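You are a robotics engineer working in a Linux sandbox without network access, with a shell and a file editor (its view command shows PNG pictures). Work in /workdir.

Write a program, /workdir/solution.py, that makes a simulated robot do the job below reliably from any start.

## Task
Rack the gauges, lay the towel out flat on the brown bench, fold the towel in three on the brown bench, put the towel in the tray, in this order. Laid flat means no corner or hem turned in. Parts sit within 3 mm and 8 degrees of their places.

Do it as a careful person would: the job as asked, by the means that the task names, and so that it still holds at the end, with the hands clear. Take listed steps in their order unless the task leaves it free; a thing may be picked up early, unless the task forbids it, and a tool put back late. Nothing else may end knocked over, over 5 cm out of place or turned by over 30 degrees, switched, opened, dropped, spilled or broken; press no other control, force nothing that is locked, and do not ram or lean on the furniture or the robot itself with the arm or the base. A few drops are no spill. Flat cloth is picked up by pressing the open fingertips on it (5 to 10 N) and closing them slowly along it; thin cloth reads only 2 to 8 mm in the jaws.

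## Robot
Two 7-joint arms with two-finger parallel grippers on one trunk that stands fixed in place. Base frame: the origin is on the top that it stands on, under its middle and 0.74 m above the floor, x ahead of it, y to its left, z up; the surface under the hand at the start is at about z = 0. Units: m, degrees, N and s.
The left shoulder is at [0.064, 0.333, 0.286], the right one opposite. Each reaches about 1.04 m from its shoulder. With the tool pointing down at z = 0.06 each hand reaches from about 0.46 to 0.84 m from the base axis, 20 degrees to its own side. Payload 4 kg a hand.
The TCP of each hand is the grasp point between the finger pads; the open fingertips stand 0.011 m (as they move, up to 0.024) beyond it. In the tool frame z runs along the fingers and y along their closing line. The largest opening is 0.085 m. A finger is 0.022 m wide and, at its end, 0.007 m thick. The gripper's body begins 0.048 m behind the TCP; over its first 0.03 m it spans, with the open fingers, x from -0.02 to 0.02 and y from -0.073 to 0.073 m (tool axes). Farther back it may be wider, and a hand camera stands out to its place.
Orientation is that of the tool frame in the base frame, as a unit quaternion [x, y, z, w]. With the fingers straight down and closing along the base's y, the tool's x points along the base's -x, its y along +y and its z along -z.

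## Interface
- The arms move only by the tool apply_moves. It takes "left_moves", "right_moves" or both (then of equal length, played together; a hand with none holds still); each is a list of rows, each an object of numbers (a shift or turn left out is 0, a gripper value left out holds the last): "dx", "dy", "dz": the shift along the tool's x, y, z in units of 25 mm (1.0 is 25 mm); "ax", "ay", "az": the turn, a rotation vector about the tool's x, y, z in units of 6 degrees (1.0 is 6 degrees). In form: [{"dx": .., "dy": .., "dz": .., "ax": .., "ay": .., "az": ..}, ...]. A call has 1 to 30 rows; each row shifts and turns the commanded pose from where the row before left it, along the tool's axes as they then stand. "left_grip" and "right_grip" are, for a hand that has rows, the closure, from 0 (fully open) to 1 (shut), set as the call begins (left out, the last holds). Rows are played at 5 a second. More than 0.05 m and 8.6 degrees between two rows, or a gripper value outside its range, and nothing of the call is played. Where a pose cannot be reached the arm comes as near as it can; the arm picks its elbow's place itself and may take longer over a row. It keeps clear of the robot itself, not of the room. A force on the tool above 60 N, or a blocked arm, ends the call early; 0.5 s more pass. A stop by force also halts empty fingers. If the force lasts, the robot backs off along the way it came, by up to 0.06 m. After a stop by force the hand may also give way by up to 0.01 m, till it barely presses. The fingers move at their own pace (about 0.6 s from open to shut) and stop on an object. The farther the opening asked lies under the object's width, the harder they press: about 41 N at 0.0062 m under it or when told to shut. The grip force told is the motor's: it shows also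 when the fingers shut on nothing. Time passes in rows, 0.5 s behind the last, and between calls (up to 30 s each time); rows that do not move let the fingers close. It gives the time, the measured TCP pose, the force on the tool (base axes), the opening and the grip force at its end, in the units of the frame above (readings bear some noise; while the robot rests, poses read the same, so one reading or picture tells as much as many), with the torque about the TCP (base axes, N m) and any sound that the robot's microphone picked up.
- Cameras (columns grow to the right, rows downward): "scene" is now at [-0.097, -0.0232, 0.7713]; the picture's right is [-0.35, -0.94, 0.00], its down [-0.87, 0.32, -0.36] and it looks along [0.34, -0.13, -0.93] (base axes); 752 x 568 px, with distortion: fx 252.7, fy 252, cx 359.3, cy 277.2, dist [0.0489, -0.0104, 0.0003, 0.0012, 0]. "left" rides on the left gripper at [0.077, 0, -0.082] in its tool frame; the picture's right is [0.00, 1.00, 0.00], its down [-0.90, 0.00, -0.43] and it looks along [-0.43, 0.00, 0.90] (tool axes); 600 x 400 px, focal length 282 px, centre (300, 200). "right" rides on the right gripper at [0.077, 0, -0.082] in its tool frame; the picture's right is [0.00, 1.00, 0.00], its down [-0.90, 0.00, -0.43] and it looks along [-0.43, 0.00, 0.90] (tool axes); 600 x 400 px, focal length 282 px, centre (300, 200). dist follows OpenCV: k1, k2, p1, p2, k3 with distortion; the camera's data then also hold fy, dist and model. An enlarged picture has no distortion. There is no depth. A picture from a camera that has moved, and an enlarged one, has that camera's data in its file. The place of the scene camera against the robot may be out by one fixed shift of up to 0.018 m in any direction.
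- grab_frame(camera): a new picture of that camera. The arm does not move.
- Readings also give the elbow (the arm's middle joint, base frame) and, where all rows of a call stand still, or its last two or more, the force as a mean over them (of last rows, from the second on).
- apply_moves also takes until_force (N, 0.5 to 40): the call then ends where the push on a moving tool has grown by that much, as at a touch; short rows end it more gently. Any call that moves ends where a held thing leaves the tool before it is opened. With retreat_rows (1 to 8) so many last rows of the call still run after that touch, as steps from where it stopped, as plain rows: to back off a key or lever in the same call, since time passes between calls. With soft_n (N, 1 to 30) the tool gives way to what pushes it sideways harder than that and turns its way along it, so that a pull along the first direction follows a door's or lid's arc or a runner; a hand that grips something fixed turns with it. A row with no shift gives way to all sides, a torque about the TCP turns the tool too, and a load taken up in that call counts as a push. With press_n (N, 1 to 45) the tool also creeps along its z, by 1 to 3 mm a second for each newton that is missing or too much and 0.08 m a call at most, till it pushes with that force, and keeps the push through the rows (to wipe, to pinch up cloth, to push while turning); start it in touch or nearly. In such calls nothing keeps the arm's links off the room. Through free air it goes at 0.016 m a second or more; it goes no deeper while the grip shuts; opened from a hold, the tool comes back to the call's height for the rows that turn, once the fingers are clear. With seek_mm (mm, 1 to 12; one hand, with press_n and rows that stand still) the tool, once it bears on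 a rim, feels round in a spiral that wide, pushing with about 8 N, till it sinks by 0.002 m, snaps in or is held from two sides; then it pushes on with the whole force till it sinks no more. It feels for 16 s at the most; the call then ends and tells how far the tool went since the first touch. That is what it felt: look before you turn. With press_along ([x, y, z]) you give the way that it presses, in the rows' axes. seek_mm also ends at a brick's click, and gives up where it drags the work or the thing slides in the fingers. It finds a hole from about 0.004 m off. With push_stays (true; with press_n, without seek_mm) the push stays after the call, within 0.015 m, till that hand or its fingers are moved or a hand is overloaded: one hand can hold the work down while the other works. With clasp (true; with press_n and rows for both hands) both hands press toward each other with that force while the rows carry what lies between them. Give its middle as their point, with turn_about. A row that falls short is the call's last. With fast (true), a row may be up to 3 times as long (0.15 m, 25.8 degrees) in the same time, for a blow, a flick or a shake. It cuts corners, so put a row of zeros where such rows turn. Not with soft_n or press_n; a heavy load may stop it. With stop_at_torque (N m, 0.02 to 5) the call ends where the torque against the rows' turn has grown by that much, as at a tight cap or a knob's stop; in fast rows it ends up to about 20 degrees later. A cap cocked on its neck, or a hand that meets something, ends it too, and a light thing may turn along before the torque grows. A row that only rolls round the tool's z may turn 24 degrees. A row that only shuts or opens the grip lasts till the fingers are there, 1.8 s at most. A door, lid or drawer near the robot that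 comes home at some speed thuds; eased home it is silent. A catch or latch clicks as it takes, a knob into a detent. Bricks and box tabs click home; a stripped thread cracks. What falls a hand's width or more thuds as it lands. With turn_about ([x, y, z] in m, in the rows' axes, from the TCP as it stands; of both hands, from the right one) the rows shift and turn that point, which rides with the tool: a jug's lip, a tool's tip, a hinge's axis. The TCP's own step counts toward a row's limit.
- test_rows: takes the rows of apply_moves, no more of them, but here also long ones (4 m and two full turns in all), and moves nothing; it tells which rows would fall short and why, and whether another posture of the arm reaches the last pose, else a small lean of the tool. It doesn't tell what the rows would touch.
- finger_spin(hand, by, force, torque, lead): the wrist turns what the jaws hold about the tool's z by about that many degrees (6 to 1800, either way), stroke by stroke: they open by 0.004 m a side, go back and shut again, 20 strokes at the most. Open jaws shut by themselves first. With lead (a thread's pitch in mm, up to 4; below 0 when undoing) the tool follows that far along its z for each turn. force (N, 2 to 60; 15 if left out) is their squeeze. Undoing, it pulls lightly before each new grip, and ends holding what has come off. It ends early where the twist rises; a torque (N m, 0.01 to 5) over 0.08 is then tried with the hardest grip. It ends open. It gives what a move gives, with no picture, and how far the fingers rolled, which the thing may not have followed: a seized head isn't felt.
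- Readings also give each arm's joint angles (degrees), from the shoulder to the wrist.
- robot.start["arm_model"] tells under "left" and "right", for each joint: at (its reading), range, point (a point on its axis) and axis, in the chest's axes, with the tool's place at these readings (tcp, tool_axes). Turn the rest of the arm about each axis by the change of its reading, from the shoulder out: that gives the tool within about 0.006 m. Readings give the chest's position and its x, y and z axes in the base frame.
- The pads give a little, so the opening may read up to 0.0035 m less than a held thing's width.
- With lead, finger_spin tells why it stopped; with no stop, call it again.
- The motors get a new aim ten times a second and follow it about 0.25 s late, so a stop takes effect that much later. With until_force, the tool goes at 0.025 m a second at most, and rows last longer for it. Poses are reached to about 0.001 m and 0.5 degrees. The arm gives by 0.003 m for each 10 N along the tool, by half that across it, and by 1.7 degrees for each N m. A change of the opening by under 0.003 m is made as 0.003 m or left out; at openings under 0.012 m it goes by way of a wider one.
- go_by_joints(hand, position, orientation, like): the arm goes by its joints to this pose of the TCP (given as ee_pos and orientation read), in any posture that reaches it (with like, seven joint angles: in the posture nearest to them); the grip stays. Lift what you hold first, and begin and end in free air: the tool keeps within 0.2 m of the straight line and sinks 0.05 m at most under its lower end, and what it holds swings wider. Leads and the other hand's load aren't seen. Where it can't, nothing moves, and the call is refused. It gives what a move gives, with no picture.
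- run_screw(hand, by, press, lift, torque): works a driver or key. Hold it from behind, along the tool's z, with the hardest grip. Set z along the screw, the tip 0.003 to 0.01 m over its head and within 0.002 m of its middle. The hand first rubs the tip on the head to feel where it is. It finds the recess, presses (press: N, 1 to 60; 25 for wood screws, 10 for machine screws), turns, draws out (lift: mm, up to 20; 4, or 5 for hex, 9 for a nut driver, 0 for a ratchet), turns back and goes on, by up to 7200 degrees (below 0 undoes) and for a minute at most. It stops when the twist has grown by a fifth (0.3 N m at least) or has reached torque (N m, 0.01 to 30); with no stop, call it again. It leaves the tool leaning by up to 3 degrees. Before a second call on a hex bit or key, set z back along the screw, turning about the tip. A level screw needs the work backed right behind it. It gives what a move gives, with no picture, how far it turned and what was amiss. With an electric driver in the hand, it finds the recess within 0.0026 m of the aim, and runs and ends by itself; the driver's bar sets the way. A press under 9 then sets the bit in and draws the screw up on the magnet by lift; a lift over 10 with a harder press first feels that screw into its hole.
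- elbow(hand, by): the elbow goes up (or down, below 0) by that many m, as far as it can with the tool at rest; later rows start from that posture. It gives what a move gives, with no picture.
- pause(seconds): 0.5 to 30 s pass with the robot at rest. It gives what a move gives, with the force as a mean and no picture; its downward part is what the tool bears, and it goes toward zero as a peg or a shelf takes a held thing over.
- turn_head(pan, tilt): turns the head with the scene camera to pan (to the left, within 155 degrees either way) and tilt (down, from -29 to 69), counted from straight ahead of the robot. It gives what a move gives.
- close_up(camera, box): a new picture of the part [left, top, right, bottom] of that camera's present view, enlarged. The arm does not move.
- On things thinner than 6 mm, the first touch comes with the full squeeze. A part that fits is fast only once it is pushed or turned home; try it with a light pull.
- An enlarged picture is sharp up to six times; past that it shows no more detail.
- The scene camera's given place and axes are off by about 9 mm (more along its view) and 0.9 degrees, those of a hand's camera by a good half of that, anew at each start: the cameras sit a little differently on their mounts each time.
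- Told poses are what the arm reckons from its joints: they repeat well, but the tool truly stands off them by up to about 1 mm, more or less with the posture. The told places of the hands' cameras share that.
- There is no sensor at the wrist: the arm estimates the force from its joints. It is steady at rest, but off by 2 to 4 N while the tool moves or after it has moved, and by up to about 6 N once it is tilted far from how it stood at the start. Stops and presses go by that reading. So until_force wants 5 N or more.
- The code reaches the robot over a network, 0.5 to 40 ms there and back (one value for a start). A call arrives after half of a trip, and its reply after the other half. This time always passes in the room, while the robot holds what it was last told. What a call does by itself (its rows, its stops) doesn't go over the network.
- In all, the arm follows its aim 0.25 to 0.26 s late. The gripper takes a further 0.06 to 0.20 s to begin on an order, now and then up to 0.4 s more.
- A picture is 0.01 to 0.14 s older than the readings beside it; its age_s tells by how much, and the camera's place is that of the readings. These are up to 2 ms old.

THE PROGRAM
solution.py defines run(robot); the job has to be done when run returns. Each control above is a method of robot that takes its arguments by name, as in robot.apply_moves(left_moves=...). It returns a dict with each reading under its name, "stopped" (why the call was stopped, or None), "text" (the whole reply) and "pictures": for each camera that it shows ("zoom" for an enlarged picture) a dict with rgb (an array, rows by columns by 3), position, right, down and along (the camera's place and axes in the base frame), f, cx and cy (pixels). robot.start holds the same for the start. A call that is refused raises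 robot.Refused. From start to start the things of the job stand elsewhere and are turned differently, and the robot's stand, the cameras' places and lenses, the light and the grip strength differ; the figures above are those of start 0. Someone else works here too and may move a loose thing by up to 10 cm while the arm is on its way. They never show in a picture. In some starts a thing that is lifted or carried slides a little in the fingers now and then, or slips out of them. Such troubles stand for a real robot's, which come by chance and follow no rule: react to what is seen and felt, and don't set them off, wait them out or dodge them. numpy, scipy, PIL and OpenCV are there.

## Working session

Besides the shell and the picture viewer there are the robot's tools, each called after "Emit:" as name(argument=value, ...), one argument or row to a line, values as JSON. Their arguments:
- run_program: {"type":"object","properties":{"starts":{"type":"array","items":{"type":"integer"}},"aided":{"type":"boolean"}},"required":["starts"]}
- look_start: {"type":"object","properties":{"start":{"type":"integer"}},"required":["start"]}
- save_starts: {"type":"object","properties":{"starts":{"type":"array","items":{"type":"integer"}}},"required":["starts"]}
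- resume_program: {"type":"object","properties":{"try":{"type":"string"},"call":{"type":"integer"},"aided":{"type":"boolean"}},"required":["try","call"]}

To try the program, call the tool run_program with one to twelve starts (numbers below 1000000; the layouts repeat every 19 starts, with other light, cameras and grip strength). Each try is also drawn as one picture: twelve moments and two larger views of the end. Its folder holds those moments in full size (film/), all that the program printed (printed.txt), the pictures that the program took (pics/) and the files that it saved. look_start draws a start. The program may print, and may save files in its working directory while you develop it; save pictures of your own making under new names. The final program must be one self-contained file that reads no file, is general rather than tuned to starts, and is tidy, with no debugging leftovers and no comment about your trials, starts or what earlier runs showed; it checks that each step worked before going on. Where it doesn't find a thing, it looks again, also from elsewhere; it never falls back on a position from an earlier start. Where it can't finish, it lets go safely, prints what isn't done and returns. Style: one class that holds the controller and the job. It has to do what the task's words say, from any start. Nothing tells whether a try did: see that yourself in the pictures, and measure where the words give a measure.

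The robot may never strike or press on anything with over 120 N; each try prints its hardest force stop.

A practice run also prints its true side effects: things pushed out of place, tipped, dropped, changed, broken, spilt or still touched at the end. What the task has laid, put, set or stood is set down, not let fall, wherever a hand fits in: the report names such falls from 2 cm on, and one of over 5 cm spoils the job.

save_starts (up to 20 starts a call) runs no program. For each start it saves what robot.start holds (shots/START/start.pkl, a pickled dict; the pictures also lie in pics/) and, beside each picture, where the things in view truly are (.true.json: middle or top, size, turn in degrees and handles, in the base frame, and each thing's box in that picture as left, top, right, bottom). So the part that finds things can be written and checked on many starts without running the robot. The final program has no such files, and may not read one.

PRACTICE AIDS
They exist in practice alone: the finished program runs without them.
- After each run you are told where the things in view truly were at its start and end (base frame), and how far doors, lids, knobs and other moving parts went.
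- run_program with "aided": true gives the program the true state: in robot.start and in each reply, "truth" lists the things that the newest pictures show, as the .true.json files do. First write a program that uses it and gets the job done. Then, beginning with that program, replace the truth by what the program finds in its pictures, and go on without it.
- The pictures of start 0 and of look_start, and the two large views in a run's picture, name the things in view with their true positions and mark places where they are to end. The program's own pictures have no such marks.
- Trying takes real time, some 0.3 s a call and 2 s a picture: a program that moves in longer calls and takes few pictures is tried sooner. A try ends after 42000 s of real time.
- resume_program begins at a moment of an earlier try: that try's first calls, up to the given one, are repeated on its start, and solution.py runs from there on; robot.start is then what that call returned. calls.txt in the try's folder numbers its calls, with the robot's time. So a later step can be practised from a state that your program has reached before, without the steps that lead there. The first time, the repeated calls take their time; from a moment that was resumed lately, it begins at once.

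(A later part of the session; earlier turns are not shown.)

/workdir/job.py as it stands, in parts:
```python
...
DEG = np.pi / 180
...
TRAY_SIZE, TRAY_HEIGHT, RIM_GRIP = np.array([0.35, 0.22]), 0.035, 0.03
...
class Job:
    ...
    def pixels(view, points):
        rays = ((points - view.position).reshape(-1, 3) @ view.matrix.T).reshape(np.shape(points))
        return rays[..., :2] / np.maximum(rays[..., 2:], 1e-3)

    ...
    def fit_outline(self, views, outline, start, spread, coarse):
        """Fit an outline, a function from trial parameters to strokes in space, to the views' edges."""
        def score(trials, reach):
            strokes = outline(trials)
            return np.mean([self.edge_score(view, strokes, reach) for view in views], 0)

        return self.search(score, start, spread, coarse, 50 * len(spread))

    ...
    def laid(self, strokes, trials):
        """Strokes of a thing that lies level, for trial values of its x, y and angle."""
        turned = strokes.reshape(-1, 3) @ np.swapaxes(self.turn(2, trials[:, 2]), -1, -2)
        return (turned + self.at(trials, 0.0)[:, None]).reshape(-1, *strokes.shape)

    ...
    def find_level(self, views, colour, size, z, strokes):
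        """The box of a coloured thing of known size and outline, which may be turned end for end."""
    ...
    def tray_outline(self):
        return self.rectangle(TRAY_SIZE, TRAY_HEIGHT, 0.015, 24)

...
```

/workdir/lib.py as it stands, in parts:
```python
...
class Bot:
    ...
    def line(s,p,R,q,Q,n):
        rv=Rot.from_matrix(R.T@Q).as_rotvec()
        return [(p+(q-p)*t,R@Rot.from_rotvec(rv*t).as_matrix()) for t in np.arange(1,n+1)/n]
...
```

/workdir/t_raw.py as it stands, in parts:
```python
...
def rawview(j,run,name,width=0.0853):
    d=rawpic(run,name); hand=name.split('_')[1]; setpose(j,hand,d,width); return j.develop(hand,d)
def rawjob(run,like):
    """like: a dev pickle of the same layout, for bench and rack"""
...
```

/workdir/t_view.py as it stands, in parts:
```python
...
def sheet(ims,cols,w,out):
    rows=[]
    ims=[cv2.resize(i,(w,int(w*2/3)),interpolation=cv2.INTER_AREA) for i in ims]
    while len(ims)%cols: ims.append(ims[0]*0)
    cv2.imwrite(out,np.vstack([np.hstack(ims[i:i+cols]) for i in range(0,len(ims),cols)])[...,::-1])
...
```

View /workdir/v/a.png

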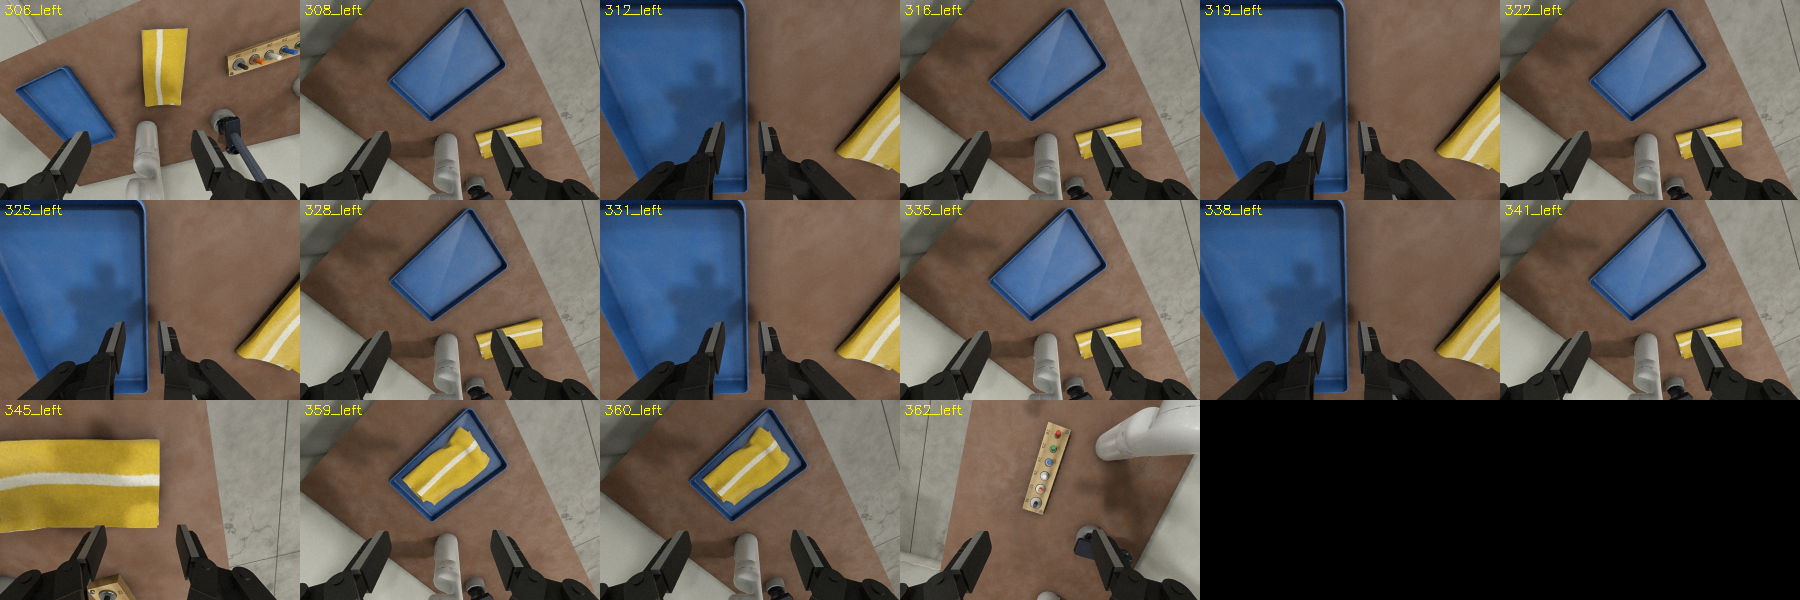

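View /workdir/v/b.png

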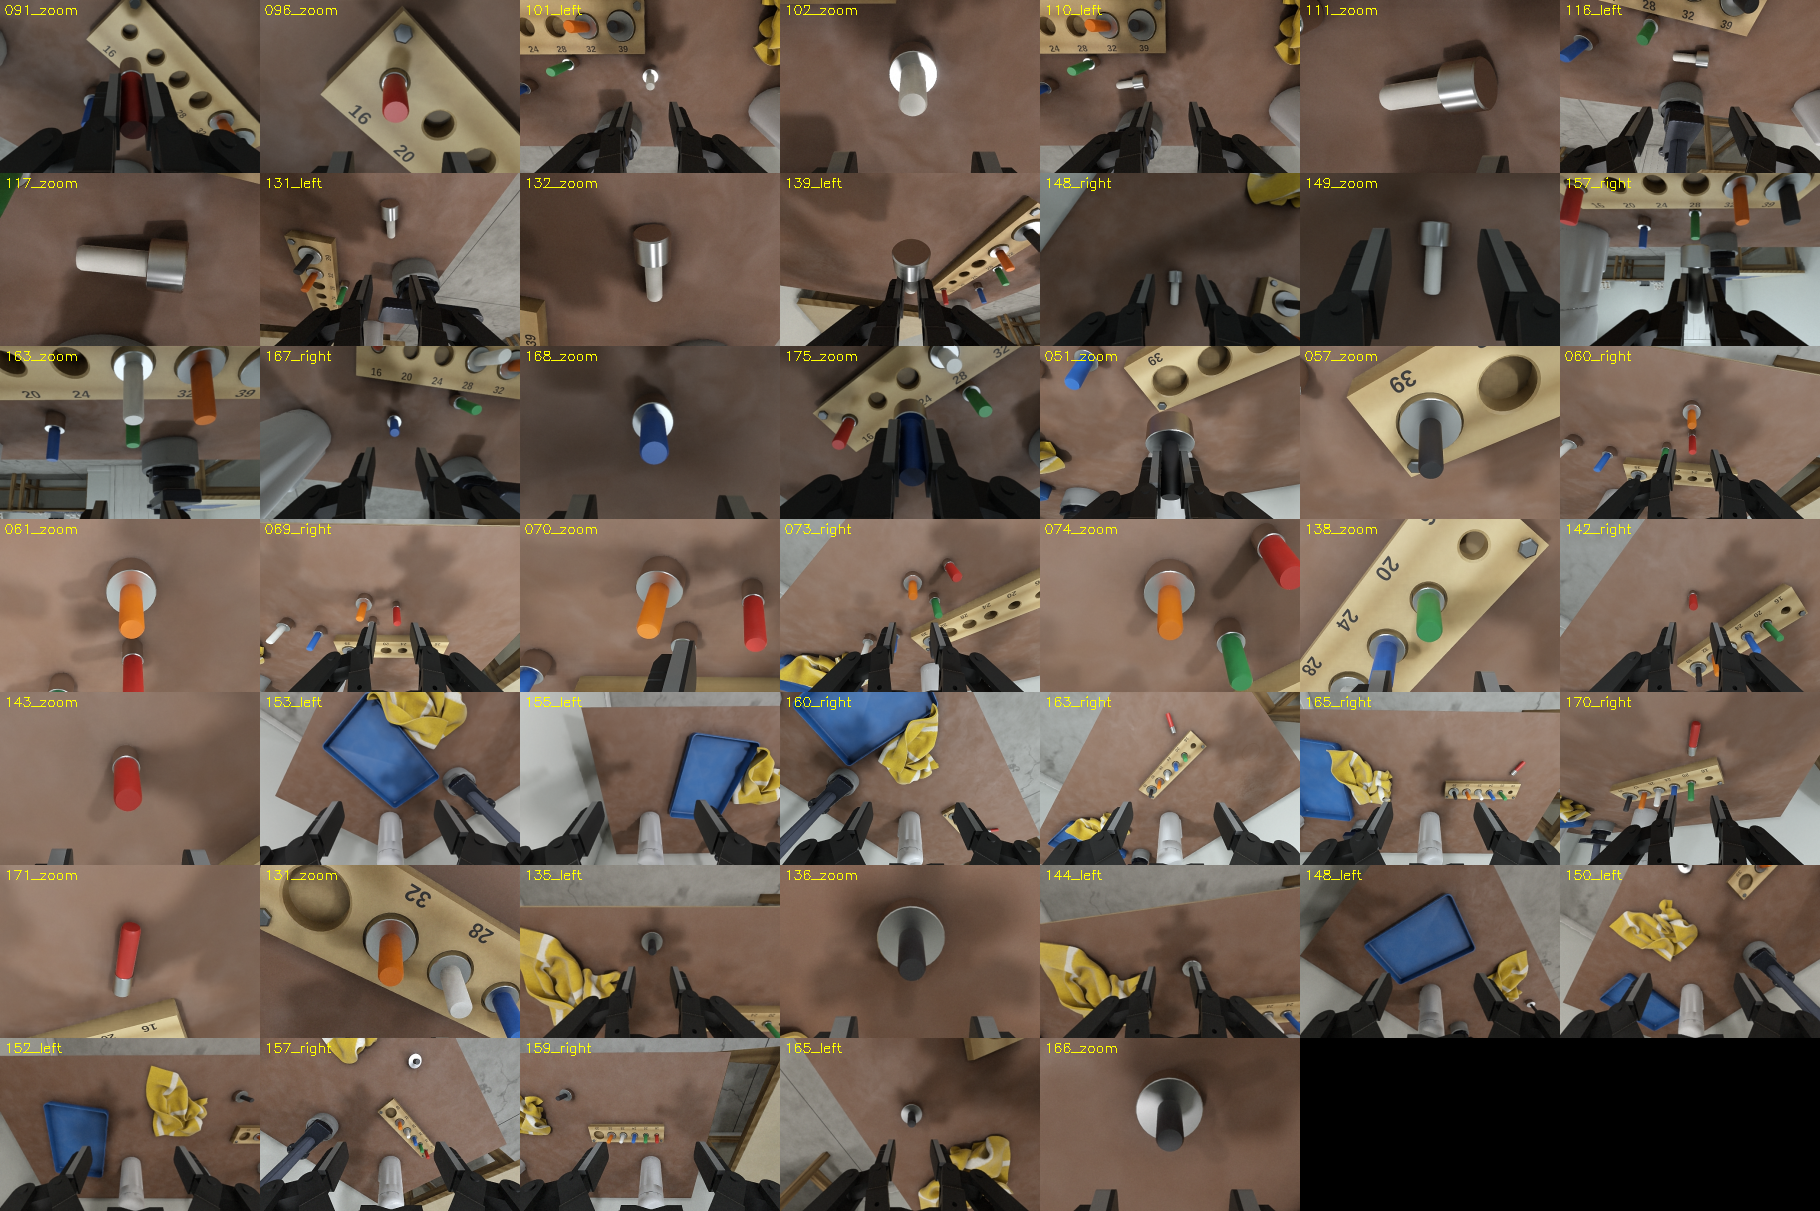

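```bash
cd /workdir; cat > t_tr.py <<'E'
from t_raw import *
run='018/226'
j,names=rawjob(run,sorted(glob.glob('runs/014_start112/v*.pkl'))[-1]); print(j.mount); ims=[]
for a,b in (('308_left','312_left'),('322_left','325_left')):
    v=rawview(j,run,a); t=j.find_level([v],'blue',TRAY_SIZE,TRAY_HEIGHT,j.tray_outline()); print('high',t.centre,t.angle/DEG%180,t.score,'true 0.256 0.587 93')
    w=rawview(j,run,b,0.03); place=[*t.centre,t.angle]
    for k in range(3):
        fit,q=j.fit_outline([w],lambda tr:j.laid(j.tray_outline(),tr),place,[0.004,0.004,0.015],0.003); print(' close',fit-place,q)
    for vv in (v,w):
        im=vv.rgb[...,::-1].copy()
        for p,col in ((place,(0,0,255)),(fit,(0,255,255))):
            for s in j.pixels(vv,j.laid(j.tray_outline(),np.array([p]))[0]): cv2.line(im,tuple(np.int32(s[0])),tuple(np.int32(s[0]+.6*(s[1]-s[0]))),col,1)
        ims.append(cv2.resize(im,None,fx=1.5,fy=1.5))
cv2.imwrite('v/sheet.png',np.vstack([np.hstack(ims[:2]),np.hstack(ims[2:])]))
E
python3 t_tr.py; grep -h "\] tray " runs/01[24]_start*/log.txt | cut -d']' -f2- | cut -c1-90 | awk '{printf "%s | ", $0} NR%2==0{print ""}' | head -50
```

```text
{'left': array([ 0.0065, -0.002 , -0.0015,  0.0021,  0.0114,  0.0098]), 'right': array([-0.0052,  0.0009,  0.0012,  0.006 , -0.0089,  0.0043])}
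high [0.2534 0.5904] 2.4888529390947136 0.7734075083873644 true 0.256 0.587 93
 close [-0.0098 -0.0042  0.0022] 0.4302200697714639
 close [-0.0098 -0.0042  0.0022] 0.43021829621560026
 close [-0.0098 -0.0043  0.0022] 0.4300735723106204
high [0.2537 0.5906] 2.45239423620853 0.7770198679758459 true 0.256 0.587 93
 close [-0.0104 -0.0045  0.001 ] 0.4333197847547975
 close [-0.0104 -0.0045  0.001 ] 0.43332243675169846
 close [-0.0104 -0.0045  0.0011] 0.43332334823897023
 tray at namespace(centre=array([0.2058, 0.5689]), angle=np.float64(0.3296154151157585), s |  tray options 61 [(np.float64(4.2), array([0.2958, 0.4189])), (np.float64(5.2), array([0.3 | 
 tray [ 0.0023 -0.0014  0.0056] 0.39 0.74 |  tray at namespace(centre=array([0.2936, 0.4157]), angle=np.float64(0.3391017832852546), s | 
 tray at namespace(centre=array([0.2967, 0.4169]), angle=np.float64(0.3390224338287797), s |  tray [ 0.0023  0.0024 -0.002 ] 0.38 0.67 | 
 tray at namespace(centre=array([0.2047, 0.5692]), angle=np.float64(3.49012985130653), siz |  tray at namespace(centre=array([0.1703, 0.572 ]), angle=np.float64(6.126387262204251), si | 
 tray options 109 [(np.float64(6.2), array([0.3203, 0.422 ])), (np.float64(9.5), array([0. |  tray [-0.0052 -0.0079  0.0021] 0.45 0.74 | 
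 tray at namespace(centre=array([0.3213, 0.4231]), angle=np.float64(6.138124964739613), si |  tray at namespace(centre=array([0.3214, 0.4232]), angle=np.float64(2.995131296714994), si | 
 tray [-0.0009  0.0048  0.0016] 0.46 0.68 |  tray at namespace(centre=array([0.1714, 0.5778]), angle=np.float64(6.145273712082694), si | 
 tray at namespace(centre=array([0.2828, 0.0906]), angle=np.float64(3.0861471221074477), s |  tray options 17 [(np.float64(5.9), array([0.3228, 0.3306])), (np.float64(5.9), array([0.3 | 
 tray [ 0.0002  0.0022 -0.005 ] 0.38 0.74 |  tray at namespace(centre=array([0.3233, 0.3316]), angle=np.float64(6.226827295166339), si | 
 tray [-0.002   0.0039  0.0087] 0.32 0.63 |  tray at namespace(centre=array([0.283 , 0.0914]), angle=np.float64(3.081459705557099), si | 
 tray at namespace(centre=array([0.5605, 0.2433]), angle=np.float64(5.560442085365689), si |  tray options 154 [(np.float64(2.3), array([0.5605, 0.2433])), (np.float64(2.3), array([0. | 
 tray at namespace(centre=array([0.5606, 0.2433]), angle=np.float64(5.560662908645411), si |  tray at namespace(centre=array([0.1865, 0.5462]), angle=np.float64(3.102935243371689), si | 
 tray options 112 [(np.float64(3.8), array([0.3065, 0.3962])), (np.float64(4.2), array([0. |  tray [-0.0015 -0.0063 -0.0005] 0.5 0.76 | 
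 tray at namespace(centre=array([0.3079, 0.3988]), angle=np.float64(3.100638236881858), si |  tray at namespace(centre=array([0.3078, 0.3994]), angle=np.float64(6.241135537657873), si | 
 tray [ 0.0055 -0.0032 -0.0037] 0.32 0.69 |  tray at namespace(centre=array([0.1865, 0.5539]), angle=np.float64(6.248452901297086), si | 
 tray at namespace(centre=array([0.1827, 0.5796]), angle=np.float64(3.2373779790529595), s |  tray options 88 [(np.float64(6.2), array([0.3327, 0.4296])), (np.float64(6.2), array([0.3 | 
 tray [ 0.0031 -0.0047  0.0017] 0.46 0.75 |  tray at namespace(centre=array([0.3339, 0.4325]), angle=np.float64(3.2432477897815546), s | 
 tray at namespace(centre=array([0.334 , 0.4336]), angle=np.float64(0.10013616590289688),  |  tray [ 0.0014 -0.0021 -0.0037] 0.34 0.71 | 
 tray at namespace(centre=array([0.1808, 0.5844]), angle=np.float64(3.2390009989201602), s |  tray at namespace(centre=array([0.2216, 0.5596]), angle=np.float64(0.08534440936641818),  | 
 tray options 85 [(np.float64(4.1), array([0.3116, 0.4096])), (np.float64(5.9), array([0.3 |  tray [ 0.008  -0.0047  0.0058] 0.36 0.73 | 
 tray at namespace(centre=array([0.3132, 0.4113]), angle=np.float64(0.09678257943962204),  |  tray at namespace(centre=array([0.3113, 0.4073]), angle=np.float64(3.2325540199480005), s | 
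 tray [ 0.0051  0.0011 -0.0031] 0.35 0.68 |  tray at namespace(centre=array([0.222 , 0.5642]), angle=np.float64(0.09926374747047068),  | 
 tray at namespace(centre=array([0.1919, 0.5907]), angle=np.float64(3.3115271627358887), s |  tray options 63 [(np.float64(6.3), array([0.1919, 0.5907])), (np.float64(6.3), array([0.1 | 
 tray at namespace(centre=array([0.1916, 0.5914]), angle=np.float64(0.16909732975725444),  |  tray options 95 [(np.float64(inf), array([0.1916, 0.5914])), (np.float64(inf), array([0.0 | 
 tray at namespace(centre=array([0.1915, 0.5912]), angle=np.float64(0.17078837114558257),  |  tray at namespace(centre=array([ 0.1644, -0.5784]), angle=np.float64(5.957785305437781),  | 
 tray options 135 [(np.float64(4.1), array([ 0.3444, -0.3084])), (np.float64(4.2), array([ |  tray [ 0.0003  0.003  -0.0049] 0.35 0.74 | 
 tray at namespace(centre=array([ 0.3421, -0.3097]), angle=np.float64(5.95227746868256), s |  tray at namespace(centre=array([ 0.3423, -0.3098]), angle=np.float64(2.8137604183382146), | 
 tray [0.0022 0.0004 0.0013] 0.38 0.73 |  tray at namespace(centre=array([ 0.1653, -0.5825]), angle=np.float64(2.810153811047527),  | 
 tray at namespace(centre=array([0.2567, 0.5896]), angle=np.float64(3.189330119639434), si |  tray options 66 [(np.float64(6.7), array([0.2567, 0.5896])), (np.float64(6.7), array([0.2 | 
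 tray at namespace(centre=array([0.257 , 0.5896]), angle=np.float64(0.04830782453287454),  |  tray options 117 [(np.float64(inf), array([0.257 , 0.5896])), (np.float64(inf), array([-0 | 
 tray at namespace(centre=array([0.2568, 0.5895]), angle=np.float64(3.189970026404142), si |  tray at namespace(centre=array([0.2188, 0.5696]), angle=np.float64(3.1904810626243783), s | 
 tray options 109 [(np.float64(4.0), array([0.3388, 0.3896])), (np.float64(4.0), array([0. |  tray [ 0.0085 -0.0041  0.0036] 0.36 0.75 | 
 tray at namespace(centre=array([0.3377, 0.3909]), angle=np.float64(0.052794330227452446), |  tray at namespace(centre=array([0.3373, 0.3904]), angle=np.float64(0.054083194742788006), | 
 tray [ 0.0027 -0.0002 -0.0043] 0.35 0.71 |  tray at namespace(centre=array([0.2201, 0.5735]), angle=np.float64(0.056659165656139536), | 
 tray at namespace(centre=array([0.1602, 0.5669]), angle=np.float64(3.363877573701394), si |  tray options 81 [(np.float64(5.9), array([0.3102, 0.4169])), (np.float64(6.1), array([0.3 | 
 tray [ 0.0028 -0.0053  0.0068] 0.37 0.76 |  tray at namespace(centre=array([0.3106, 0.4182]), angle=np.float64(0.21575307007567066),  | 
 tray at namespace(centre=array([0.3104, 0.4177]), angle=np.float64(3.358836314324918), si |  tray [ 0.0019 -0.0007  0.0002] 0.37 0.71 | 
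 tray at namespace(centre=array([0.1589, 0.5719]), angle=np.float64(0.22047821837683348),  |  tray at namespace(centre=array([0.2837, 0.0894]), angle=np.float64(6.225816732570064), si | 
 tray options 17 [(np.float64(5.9), array([0.3237, 0.3294])), (np.float64(5.9), array([0.3 |  tray [ 0.0017  0.0023 -0.0038] 0.37 0.71 | 
 tray at namespace(centre=array([0.3247, 0.3304]), angle=np.float64(6.224204781565068), si |  tray at namespace(centre=array([0.3248, 0.3303]), angle=np.float64(3.085309130155482), si | 
 tray options 34 [(np.float64(3.6), array([0.3248, 0.1503])), (np.float64(3.6), array([0.3 |  tray [-0.0037 -0.0015 -0.0216] 0.27 0.73 | 
 tray at namespace(centre=array([0.3237, 0.1502]), angle=np.float64(3.087927509399936), si |  tray at namespace(centre=array([0.3238, 0.15  ]), angle=np.float64(3.0888916595780116), s | 
 tray [ 0.0094 -0.0013  0.0008] 0.4 0.69 |  tray at namespace(centre=array([0.2841, 0.0887]), angle=np.float64(3.0966643034158547), s | 
 tray at namespace(centre=array([0.2921, 0.1506]), angle=np.float64(0.03167081098922616),  |  tray options 24 [(np.float64(5.8), array([0.3321, 0.3506])), (np.float64(5.8), array([0.3 | 
 tray [ 0.0048 -0.0035 -0.0139] 0.34 0.72 |  tray at namespace(centre=array([0.3307, 0.3515]), angle=np.float64(0.03416668891955708),  | 
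 tray at namespace(centre=array([0.3307, 0.3517]), angle=np.float64(3.175431693001338), si |  tray options 17 [(np.float64(1.3), array([0.3307, 0.3517])), (np.float64(1.3), array([0.3 | 
 tray at namespace(centre=array([0.3311, 0.3513]), angle=np.float64(3.1780065384831313), s |  tray [ 0.0029 -0.0015 -0.01  ] 0.32 0.75 | 
 tray at namespace(centre=array([0.2916, 0.1524]), angle=np.float64(3.1785269915394676), s |  tray at namespace(centre=array([0.2796, 0.1103]), angle=np.float64(6.259447940681121), si | 
 tray options 19 [(np.float64(5.8), array([0.3196, 0.3503])), (np.float64(5.8), array([0.3 |  tray [-0.0078 -0.0003 -0.0029] 0.33 0.7 | 
 tray at namespace(centre=array([0.3196, 0.3515]), angle=np.float64(6.262686732619266), si |  tray at namespace(centre=array([0.3197, 0.3518]), angle=np.float64(3.1169753682311208), s | 
```

```bash
cd /workdir && ls && ls src && cmp solution.py runs/018_start224/solution.py && echo same && wc -l solution.py && grep -n "def drag_tray" -r src
```

```text
__pycache__
build.sh
dev.py
ed.py
final.py
job.py
job_015.py
lg.sh
lib.py
make.py
mont.py
pics
runs
shots
solution.py
src
src_010
src_011
src_012
src_014
src_015
src_017
start0
t_b2.py
t_b3.py
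t_b4.py
t_b5.py
t_bench.py
t_bias.py
t_bias2.py
t_cast.py
t_chk.py
t_chk2.py
t_chk3.py
t_col.py
t_corner.py
t_crop.py
t_dry.py
t_find.py
t_fing.py
t_flat.py
t_floor.py
t_floor2.py
t_floor3.py
t_floor4.py
t_fold.py
t_gain.py
t_gap.py
t_gp.py
t_held.py
t_held2.py
t_home.py
t_home2.py
t_home3.py
t_hs.py
t_ind.py
t_lay.py
t_lie.py
t_mock.py
t_pad.py
t_pick.py
t_pick2.py
t_pin.py
t_plan.py
t_plan2.py
t_rack.py
t_raw.py
t_room.py
t_route.py
t_seat.py
t_seq.py
t_slip.py
t_sp.py
t_stow.py
t_stow2.py
t_str.py
t_str2.py
t_top.py
t_tr.py
t_un.py
t_view.py
t_wb.py
t_wb2.py
tw.sh
v
wrapper.py
00_head.py
10_geometry.py
20_motion.py
30_camera.py
40_find.py
50_gauges.py
60_towel_sight.py
70_towel_plan.py
80_towel.py
99_tail.py
same
2059 solution.py
src/80_towel.py:47:    def drag_tray(self, plan):
```

```bash
cd /workdir && sed -n 1,150p src/80_towel.py
```

```text
    # ------------------------------------------------------------------ moving the tray

    def find_tray(self):
        """Look where the tray is now."""
        if self.tray:
            views = [self.view_from_above(self.tray.centre)]
            self.tray = self.find_level(views, "blue", TRAY_SIZE, TRAY_HEIGHT, self.tray_outline())
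            self.note("tray at", self.tray)
        if not self.tray:
            self.survey()
        self.require(self.tray, "the tray isn't in sight")

    def tray_room(self, centres):
        """How much room the tray would have at these places, also from the towel where that lies outside it."""
        cloth = self.heap[self.outside(self.tray, self.heap) > 0.01][::2]
        return np.minimum(self.box_fits(centres, np.full(len(centres), self.tray.angle), TRAY_SIZE, for_tray=True),
                          self.outside(self.tray, cloth + self.tray.centre - centres[:, None]).min(1, initial=1) - 0.01)

    def plan_sliding(self, goal):
        """The cheapest way to slide the tray to a goal, straight or round one corner, and the grip on its rim."""
        start, share = self.tray.centre, np.linspace(0, 1, 7)[:, None, None]
        detours = np.array(list(product(np.linspace(-0.12, 0.12, 13), repeat=2)))
        vias = (start + goal) / 2 + detours
        ways = np.r_[start + share * (vias - start), vias + share * (goal - vias)]
        room = self.tray_room(ways.reshape(-1, 2)).reshape(ways.shape[:2])
        lack = np.maximum(0, min(0.012, room[0, 0], room[-1, 0]) - 0.002 - room.min(0))
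        way = ways[[0, 3, 6, 10, 13], (np.linalg.norm(detours, axis=1) + 100 * lack).argmin()]
        offsets, legs = self.at(way - start, 0.0), np.diff(way, axis=0) / np.linalg.norm(goal - start)
        outline = self.rectangle(TRAY_SIZE - 0.003, TRAY_HEIGHT + 0.007, 0.05, 6)
        rim = self.laid(outline, np.array([[*start, self.tray.angle]]))[0]
        points = rim.mean(1)[:, None, None]
        tilts = np.array([0, -15, 15, -30, 30]) * DEG
        rotations = self.attitude(self.bearing(rim[:, 1] - rim[:, 0])[:, None, None] + np.array([[0], [np.pi]]), tilts)
        positions = points + 0.012 * (-UP - rotations[..., 2])
        arms = points[..., :2] - start
        leverage = (10 * np.abs(arms @ (legs[:, ::-1] * [1, -1]).T) - 2 * arms @ legs.T).sum(-1)
        plans = []
        for hand in HANDS:
            cost = sum(self.grip_cost(hand, self.tray, positions + offset, rotations, RIM_GRIP) for offset in offsets)
            cost = 0.6 * cost + 2000 * lack.min() + tilts ** 2 + leverage
            best = np.unravel_index(cost.argmin(), cost.shape)
            plans.append(Record(cost=cost[best], hand=hand, position=positions[best], rotation=rotations[best],
                                offsets=offsets))
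        return min(plans, key=lambda plan: plan.cost)

    def drag_tray(self, plan):
        """Take the tray by its rim, if a look shows it still in its place, and slide it as planned."""
        hand, position, rotation, place = plan.hand, plan.position, plan.rotation, [*self.tray.centre, self.tray.angle]
        if not self.reach({hand: (self.hover(position), rotation)}, RIM_GRIP):
            return
        fit, _ = self.fit_outline([self.picture(hand)], lambda trials: self.laid(self.tray_outline(), trials),
                                  place, [0.004, 0.004, 0.015], 0.003)
        self.note("tray", fit - place, round(_, 2), round(self.tray.score, 2))
        if np.linalg.norm(fit[:2] - place[:2]) > 0.01:
            return
        self.follow({hand: [(position + 0.035 * UP, rotation)]})
        if self.follow({hand: [(position, rotation)]}, until_force=8):
            self.hold([hand], opening=0.0)
            self.note("rim", self.width(hand), self.force(hand))
            if 0.001 < self.width(hand) < 0.008:
                if self.tray_home is None:
                    self.tray_home = self.tray.centre
                self.follow({hand: [(position + offset + 0.001 * UP, rotation) for offset in plan.offsets]}, step=0.02)
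                moved = (self.aim[hand][0] - position)[:2]
                self.heap = self.heap + moved * (self.outside(self.tray, self.heap) < 0)[:, None]
                self.tray.centre = self.tray.centre + moved
            self.note("slid", self.width(hand), self.force(hand))
            self.hold([hand], opening=RIM_GRIP)

    def slide_tray(self, goal):
        """Slide the tray until its centre is at goal. Tells whether it is."""
        for _ in range(5):
            if np.linalg.norm(goal - self.tray.centre) < 0.012:
                break
            plan = self.plan_sliding(goal)
            self.note("slide", plan.hand, plan.offsets[[2, 4], :2], round(plan.cost, 1), plan.position)
            if plan.cost < 30:
                self.drag_tray(plan)
            self.find_tray()
        return np.linalg.norm(goal - self.tray.centre) < 0.03

    def move_tray(self, cost_of, spacing):
        """Slide the tray to where a cost, reckoned with the tray there, is least. Tells whether it got there."""
        tray, options = self.tray, []
        centres = tray.centre + spacing * np.array(list(product(range(-11, 12), repeat=2)))
        centres = centres[np.linalg.norm(centres - tray.centre, axis=1) < 0.33]
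        for centre in [tray.centre, *centres[self.tray_room(centres) > 0.012]]:
            self.tray, way = Record(**{**vars(tray), "centre": centre}), np.linalg.norm(centre - tray.centre)
            jut = max(0, self.outside(self.bench, self.corners(self.tray)).max())
            options.append((cost_of() + (way > 0) * (2 + 4 * way + 30 * jut), centre))
        self.tray = tray
        self.note("tray options", len(options), [(round(cost, 1), centre) for cost, centre in sorted(options, key=lambda option: option[0])[:3]])
        for cost, centre in sorted(options, key=lambda option: option[0])[:12]:
            if cost < 40 and (centre is tray.centre or self.plan_sliding(centre).cost < 15):
                return self.slide_tray(centre)
        return False

    def make_room(self):
        """Find where the towel can be laid and folded; if the tray leaves no room for that, slide it aside."""
        self.homes, self.layings = self.find_homes(), {}
        if not self.homes or self.homes[0].cost > 3.8:
            self.find_tray()
            size = TOWEL_SIZE + [0.06, 0.0]
            self.move_tray(lambda: min([box.cost for box in self.places_for(size)], default=np.inf), 0.04)
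            self.homes = self.find_homes()
        self.require(self.homes, "there is no room to lay the towel flat")

    # ------------------------------------------------------------------ handling the towel

    def holds_cloth(self, hand):
        return 0.0012 < self.width(hand) < 0.035

    def fingertips(self, hand):
        return self.aim[hand][0] + TIP * self.aim[hand][1][:, 2]

    def raise_elbows(self, hands):
        """Bring up an elbow that has sunk sideways."""
        for hand in hands:
            _, _, upright = self.placed(hand, self.posture(hand, *self.pose(hand)))
            if np.linalg.norm(upright - self.state[hand + "_elbow"]) > 0.08:
                self.call("elbow", hand=hand, by=0.15)
                self.note("raised", hand, self.state[hand + "_joint angles"])

    def follow_plans(self, plans, first, last=None, **options):
        """Move the hands through some keys of their plans. Tells whether they got to the end."""
        self.raise_elbows(plans)
        return self.follow({hand: list(zip(*plan.poses))[first:last] for hand, plan in plans.items()}, **options)

    def let_go(self, hands):
        """Open the fingers and lift them clear."""
        self.hold(hands, 2, opening=PINCH + 0.008)
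        self.shift(hands, 0.04 * UP, step=0.02)
        self.rise(hands)

    def sight_pinch(self, hand, plan, shape):
        """Correct a plan by a look at the towel's outline under the hand. Tells whether it still lies as it did."""
        view, point = self.picture(hand), plan.grip.points[0]
        now = self.towel_shape([view], point, 0.17, shape.z)
        distances = np.linalg.norm(shape.outline - point[:2], axis=1)
        old = shape.outline[(distances < distances.min() + 0.04) & shape.seen]
        old = old[self.sample(view, np.uint8(self.morph(view.free, cv2.MORPH_ERODE, 12)), self.at(old, shape.z)) > 0]
        if not now or len(old) < 20:
            return bool(now)
        offset = np.zeros(2)
        for _ in range(25):
            gaps = now.outline - (old + offset)[:, None]
            gaps = gaps[np.arange(len(old)), np.linalg.norm(gaps, axis=-1).argmin(1)]
            offset += gaps.mean(0)
        misfit = np.linalg.norm(gaps, axis=1).mean()
```

```bash
cd /workdir && cat t_tr.py; grep -n "def .*tray" -r src; cat build.sh; cat t_mock.py | head -60
```

```text
from t_raw import *
run='018/226'
j,names=rawjob(run,sorted(glob.glob('runs/014_start112/v*.pkl'))[-1]); print(j.mount); ims=[]
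for a,b in (('308_left','312_left'),('322_left','325_left')):
    v=rawview(j,run,a); t=j.find_level([v],'blue',TRAY_SIZE,TRAY_HEIGHT,j.tray_outline()); print('high',t.centre,t.angle/DEG%180,t.score,'true 0.256 0.587 93')
    w=rawview(j,run,b,0.03); place=[*t.centre,t.angle]
    for k in range(3):
        fit,q=j.fit_outline([w],lambda tr:j.laid(j.tray_outline(),tr),place,[0.004,0.004,0.015],0.003); print(' close',fit-place,q)
    for vv in (v,w):
        im=vv.rgb[...,::-1].copy()
        for p,col in ((place,(0,0,255)),(fit,(0,255,255))):
            for s in j.pixels(vv,j.laid(j.tray_outline(),np.array([p]))[0]): cv2.line(im,tuple(np.int32(s[0])),tuple(np.int32(s[0]+.6*(s[1]-s[0]))),col,1)
        ims.append(cv2.resize(im,None,fx=1.5,fy=1.5))
cv2.imwrite('v/sheet.png',np.vstack([np.hstack(ims[:2]),np.hstack(ims[2:])]))
src/40_find.py:88:    def free_space(self, points, for_tray=False):
src/40_find.py:100:    def tray_outline(self):
src/80_towel.py:4:    def find_tray(self):
src/80_towel.py:14:    def tray_room(self, centres):
src/80_towel.py:47:    def drag_tray(self, plan):
src/80_towel.py:71:    def slide_tray(self, goal):
src/80_towel.py:83:    def move_tray(self, cost_of, spacing):
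src/80_towel.py:459:    def return_tray(self):
src/70_towel_plan.py:77:    def box_fits(self, centres, angles, size, taper=0.0, for_tray=False):
#!/bin/bash
cd /workdir; cat src/*.py > job.py; python3 -c "import job"
from t_seq import *
class Mock:
    Refused=KeyError
    def __init__(s,j): s.j=j; s.p={h:j.aim[h] for h in HANDS}; s.w=dict.fromkeys(HANDS,0.085); s.thick=0.005
    def rep(s,stopped=None):
        r=dict(stopped=stopped,text='',time_s=0)
        for h in HANDS:
            r[h+'_ee_pos']=s.p[h][0]; r[h+'_orientation']=Rotation.from_matrix(s.p[h][1]).as_quat(); r[h+'_width']=s.w[h]; r[h+'_grasp_force']=30*(s.w[h]<0.01)
            r[h+'_elbow']=s.j.placed(h,s.j.posture(h,*s.p[h]))[2]
        return r
    def go_by_joints(s,hand,position,orientation,like): s.p[hand]=np.array(position),Rotation.from_quat(orientation).as_matrix(); return s.rep()
    def apply_moves(s,**k):
        for h in HANDS:
            if h+'_grip' in k: s.w[h]=max(s.thick,0.085*(1-k[h+'_grip']))
            P,R=s.p[h]; rows=k.get(h+'_moves',[]); assert h+'_moves' not in k or 1<=len(rows)<=30,len(rows)
            for r in rows:
                d=0.025*np.array([r['dx'],r['dy'],r['dz']]); a=6*np.array([r['ax'],r['ay'],r['az']]); assert np.linalg.norm(d)<=0.05 and np.linalg.norm(a)<=8.6,(d,a)
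                P=P+R@d; R=R@Rotation.from_rotvec(a,degrees=True).as_matrix()
            s.p[h]=P,R
        return s.rep()
run=sys.argv[1]; N=notes(run); shapes=[]
for v,n,_ in N:
    j,vs=load(run,v,n); shapes.append(j.towel_shape(vs,j.heap.mean(0)))
j,vs=load(run,*N[0][:2]); j.robot=Mock(j); j.rounds=12; j.draw=0.04; j.last_holds=np.full((1,2),np.inf); j.tray_home=None
it=iter(shapes)
def ft(z=0):
    s=next(it); j.heap=s.cells; return s
j.find_towel=ft; j.picture=lambda h:vs[0]; j.sight_pinch=lambda *a:True; j.find_tray=lambda:0; j.fit_outline=lambda v,o,p,*a:(np.array(p),0.5)
j.get_ready=lambda:0; j.check_racked=lambda *a:0; j.is_stowed=lambda:True
j.log=lambda *a:a[0] in('choice','laying','touch','laid','taut') or print(str(a)[:260] if a[0]!='ERROR' else a[1])
j.run()
```

```bash
cd /workdir && sed -n 440,500p src/80_towel.py; grep -n "def fit_outline" -A48 src/40_find.py src/30_camera.py | cut -d- -f3- | head -80; sed -n 98,125p src/40_find.py; grep -n "RIM_GRIP\|TRAY_" src/00_head.py
```

```text
            self.make_room()
            shape = self.lay_flat()
            self.note("FLAT")
            shape, angle = self.fold_towel(shape)
            if angle is not None and self.stow_towel(shape, angle):
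                return
        self.require(False, "the towel doesn't stay folded")

    def check_rack(self):
        """Look at the rack once more, and put back any gauge that has left it."""
        view = self.view_from_above(self.rack.centre)
        for name in self.racked():
            gauge = self.fit_gauge([view], name, Record(base=self.hole(name), axis=UP), 0.003)
            self.note("racked?", name, gauge.base - self.hole(name), round(gauge.score, 2))
            in_sight = self.sample(view, view.free, gauge.base + np.linspace(0.02, 0.06, 5)[:, None] * UP).all()
            if in_sight and (gauge.score < 0.15 or np.linalg.norm(gauge.base - self.hole(name)) > 0.014):
                del self.gauges[name]
        self.rack_gauges()

    def return_tray(self):
        if self.tray_home is not None:
            self.require(self.slide_tray(self.tray_home), "the tray can't be slid back")

    def clear_hands(self):
        """Set down what a hand still holds, and take the hands away."""
        for hand in HANDS:
            if self.state[hand + "_grasp_force"] > 5:
                self.put_down([hand])
        self.rest(HANDS, OPENING)

    @staticmethod
    def attempt(step):
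        """Do a step of the job. Tells whether it worked, and prints why if it didn't."""
        try:
            step()
            return True
        except Exception as trouble:
            print(f"Stopped: {trouble!r}")
            Job.note(None, print(__import__("traceback").format_exc()))
            return False

    def run(self):
        steps = {"find the bench": self.get_ready, "rack the gauges": self.rack_gauges,
                 "lay the towel flat, fold it and put it in the tray": self.put_towel_away,
                 "check the rack": self.check_rack}
        while steps and self.attempt(next(iter(steps.values()))):
            del steps[next(iter(steps))]
        if self.bench:
            self.attempt(self.clear_hands)
            if not self.attempt(self.return_tray):
                steps["put the tray back"] = self.return_tray
            self.attempt(self.clear_hands)
        print("Not done: " + "; ".join(steps) if steps else "Done.")
src/30_camera.py:152:    def fit_outline(self, views, outline, start, spread, coarse):
        """Fit an outline, a function from trial parameters to strokes in space, to the views' edges."""
        def score(trials, reach):
            strokes = outline(trials)
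            return np.mean([self.edge_score(view, strokes, reach) for view in views], 0)

        return self.search(score, start, spread, coarse, 50 * len(spread))

    def calibrate(self, hand):
        """Find how a hand's camera truly sits on its mount from where it sees the open finger pads."""
        view = self.picture(hand)
        self.focal[hand] = view.focal
        edges = []
        for side in (-1, 1):
            def point(x, y, z):
                return [x, side * (self.width(hand) / 2 + y), z]
            edges += [self.strokes([point(*a), point(*b)], count) for a, b, count in PAD_EDGES]
        edges = (np.concatenate(edges) - CAMERA_PLACE) @ CAMERA_AXES.T

        def score(trials, reach):
            local = edges - trials[:, None, None, :3]
            local -= np.cross(trials[:, None, None, 3:], local)
            return self.contrast(view, local[..., :2] / local[..., 2:] * view.focal + [299.5, 199.5], reach, False)

        self.mount[hand], _ = self.search(score, np.zeros(6), MOUNT_SPREAD, 5, 500)

    def viewpoint(self, hand, target, height):
        """A pose from which the hand's camera, about so high up, has the target well clear of the fingers."""
        offset = target[:2] - self.shoulder[hand][:2]
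        swing = self.bearing(offset)
        distance = np.linalg.norm(offset)
        radii = np.arange(0.25, 0.75, 0.02)
        tilts = np.arctan2(distance - radii, height) + 14 * DEG
        rotations = self.attitude(np.full(len(radii), swing), tilts)
        cameras = self.at(self.shoulder[hand][:2] + radii[:, None] * self.unit(swing), height)
        positions = cameras - rotations @ CAMERA_PLACE
        cost = (np.abs(radii - distance) + 5 * np.maximum(0, 7 * DEG - self.slack(hand, positions, rotations))
                + 20 * np.maximum(0, 0.03 - self.clearance(hand, positions, rotations, OPENING))
                + 20 * np.maximum(0, self.overhang(hand, positions, rotations)))
        return positions[cost.argmin()], rotations[cost.argmin()]

        return np.concatenate([self.rectangle(RACK_SIZE, RACK_HEIGHT), *holes])

    def tray_outline(self):
        return self.rectangle(TRAY_SIZE, TRAY_HEIGHT, 0.015, 24)

    def sample(self, view, image, points):
        pixels = np.float32(self.pixels(view, points))
        values = cv2.remap(image, np.atleast_3d(pixels).reshape(len(pixels), -1, 2), None, cv2.INTER_LINEAR)
        return values.reshape(pixels.shape[:-1])

    def best_views(self, views, points, count=3):
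        """Up to count of the views that show the most of these points."""
        shares = np.array([self.sample(view, view.free, points).mean() for view in views])
        return [views[index] for index in np.argsort(-shares)[:count] if shares[index] >= 0.5 * shares.max()]

    @staticmethod
    def ends(gauge):
        return gauge.base + np.array([[0], [GAUGE_HEIGHT]]) * gauge.axis

    def gauge_outline(self, name, base, axis, view, held=False):
        """Strokes along the edges that a view shows of gauges with their plugs' ends at base."""
        across = np.cross(axis, view.position - base)
        across /= np.linalg.norm(across, axis=-1, keepdims=True)
        frame = np.stack(np.broadcast_arrays(across, np.cross(across, axis), axis), -2)
        radius, hidden = GAUGES[name] / 2, 0.02 if held else -0.12
        local = [self.ring(GAUGE_HEIGHT * UP, HANDLE_RADIUS - 0.0009, 0, 0.5, 8),
                 self.ring((GAUGE_HEIGHT - 0.0008) * UP, HANDLE_RADIUS, 0.5, 1, 12),
                 self.ring(PLUG_HEIGHT * UP, radius - 0.0003, hidden, 0.5 - hidden, 20),
41:TRAY_SIZE, TRAY_HEIGHT, RIM_GRIP = np.array([0.35, 0.22]), 0.035, 0.03
```

```bash
cd /workdir && python3 t_tr.py; ls runs/018_start226 | head -30; cat t_raw.py; ls runs | tail -40
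```

```text
{'left': array([ 0.0065, -0.002 , -0.0015,  0.0021,  0.0114,  0.0098]), 'right': array([-0.0052,  0.0009,  0.0012,  0.006 , -0.0089,  0.0043])}
high [0.2534 0.5904] 2.4888529390947136 0.7734075083873644 true 0.256 0.587 93
 close [-0.0098 -0.0042  0.0022] 0.4302200697714639
 close [-0.0098 -0.0042  0.0022] 0.43021829621560026
 close [-0.0098 -0.0043  0.0022] 0.4300735723106204
high [0.2537 0.5906] 2.45239423620853 0.7770198679758459 true 0.256 0.587 93
 close [-0.0104 -0.0045  0.001 ] 0.4333197847547975
 close [-0.0104 -0.0045  0.001 ] 0.43332243675169846
 close [-0.0104 -0.0045  0.0011] 0.43332334823897023
calls.txt
film
film.png
pics
printed.txt
solution.py
# views from the pictures of an unaided run (hand pose taken from the camera's data)
from dev import *
import json,glob
def rawpic(run,name):
    p=f'runs/{run.replace("/","_start")}/pics/{name}'
    d=json.load(open(p+'.json')); d['rgb']=cv2.imread(p+'.png')[...,::-1].copy()
    d['position']=np.array(d['position']); return d
def setpose(j,hand,d,width):
    R=np.array([d['right'],d['down'],d['along']]).T@CAMERA_AXES
    R=Rotation.from_matrix(R); P=d['position']-R.as_matrix()@CAMERA_PLACE
    j.state[hand+'_ee_pos']=P; j.state[hand+'_orientation']=R.as_quat(); j.state[hand+'_width']=width
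    o=OTHER[hand]; P,R=j.rest_pose(o,np.sign(j.shoulder[o][1])*0.6); j.state[o+'_ee_pos']=P; j.state[o+'_orientation']=Rotation.from_matrix(R).as_quat()
def rawview(j,run,name,width=0.0853):
    d=rawpic(run,name); hand=name.split('_')[1]; setpose(j,hand,d,width); return j.develop(hand,d)
def rawjob(run,like):
    """like: a dev pickle of the same layout, for bench and rack"""
    j,_=offline(like); j.mount={}; j.gains={}
    names=sorted(os.path.basename(f)[:-4] for f in glob.glob(f'runs/{run.replace("/","_start")}/pics/*.png'))
    for hand in HANDS:
        n=[x for x in names if x.endswith(hand) and not x.startswith('000')][0]
        j.picture=lambda h:rawview(j,run,n); j.calibrate(hand)
    del j.picture
    return j,names
014_start96
014_start98
014_start99
015_start200
015_start201
015_start202
015_start203
015_start204
015_start205
015_start206
015_start207
015_start208
015_start209
015_start210
015_start211
016_start207
017_start212
017_start213
017_start214
017_start215
017_start216
017_start217
017_start218
017_start219
017_start220
017_start221
017_start222
017_start223
018_start224
018_start225
018_start226
018_start227
018_start228
018_start229
018_start230
018_start231
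018_start232
018_start233
018_start234
018_start235
```

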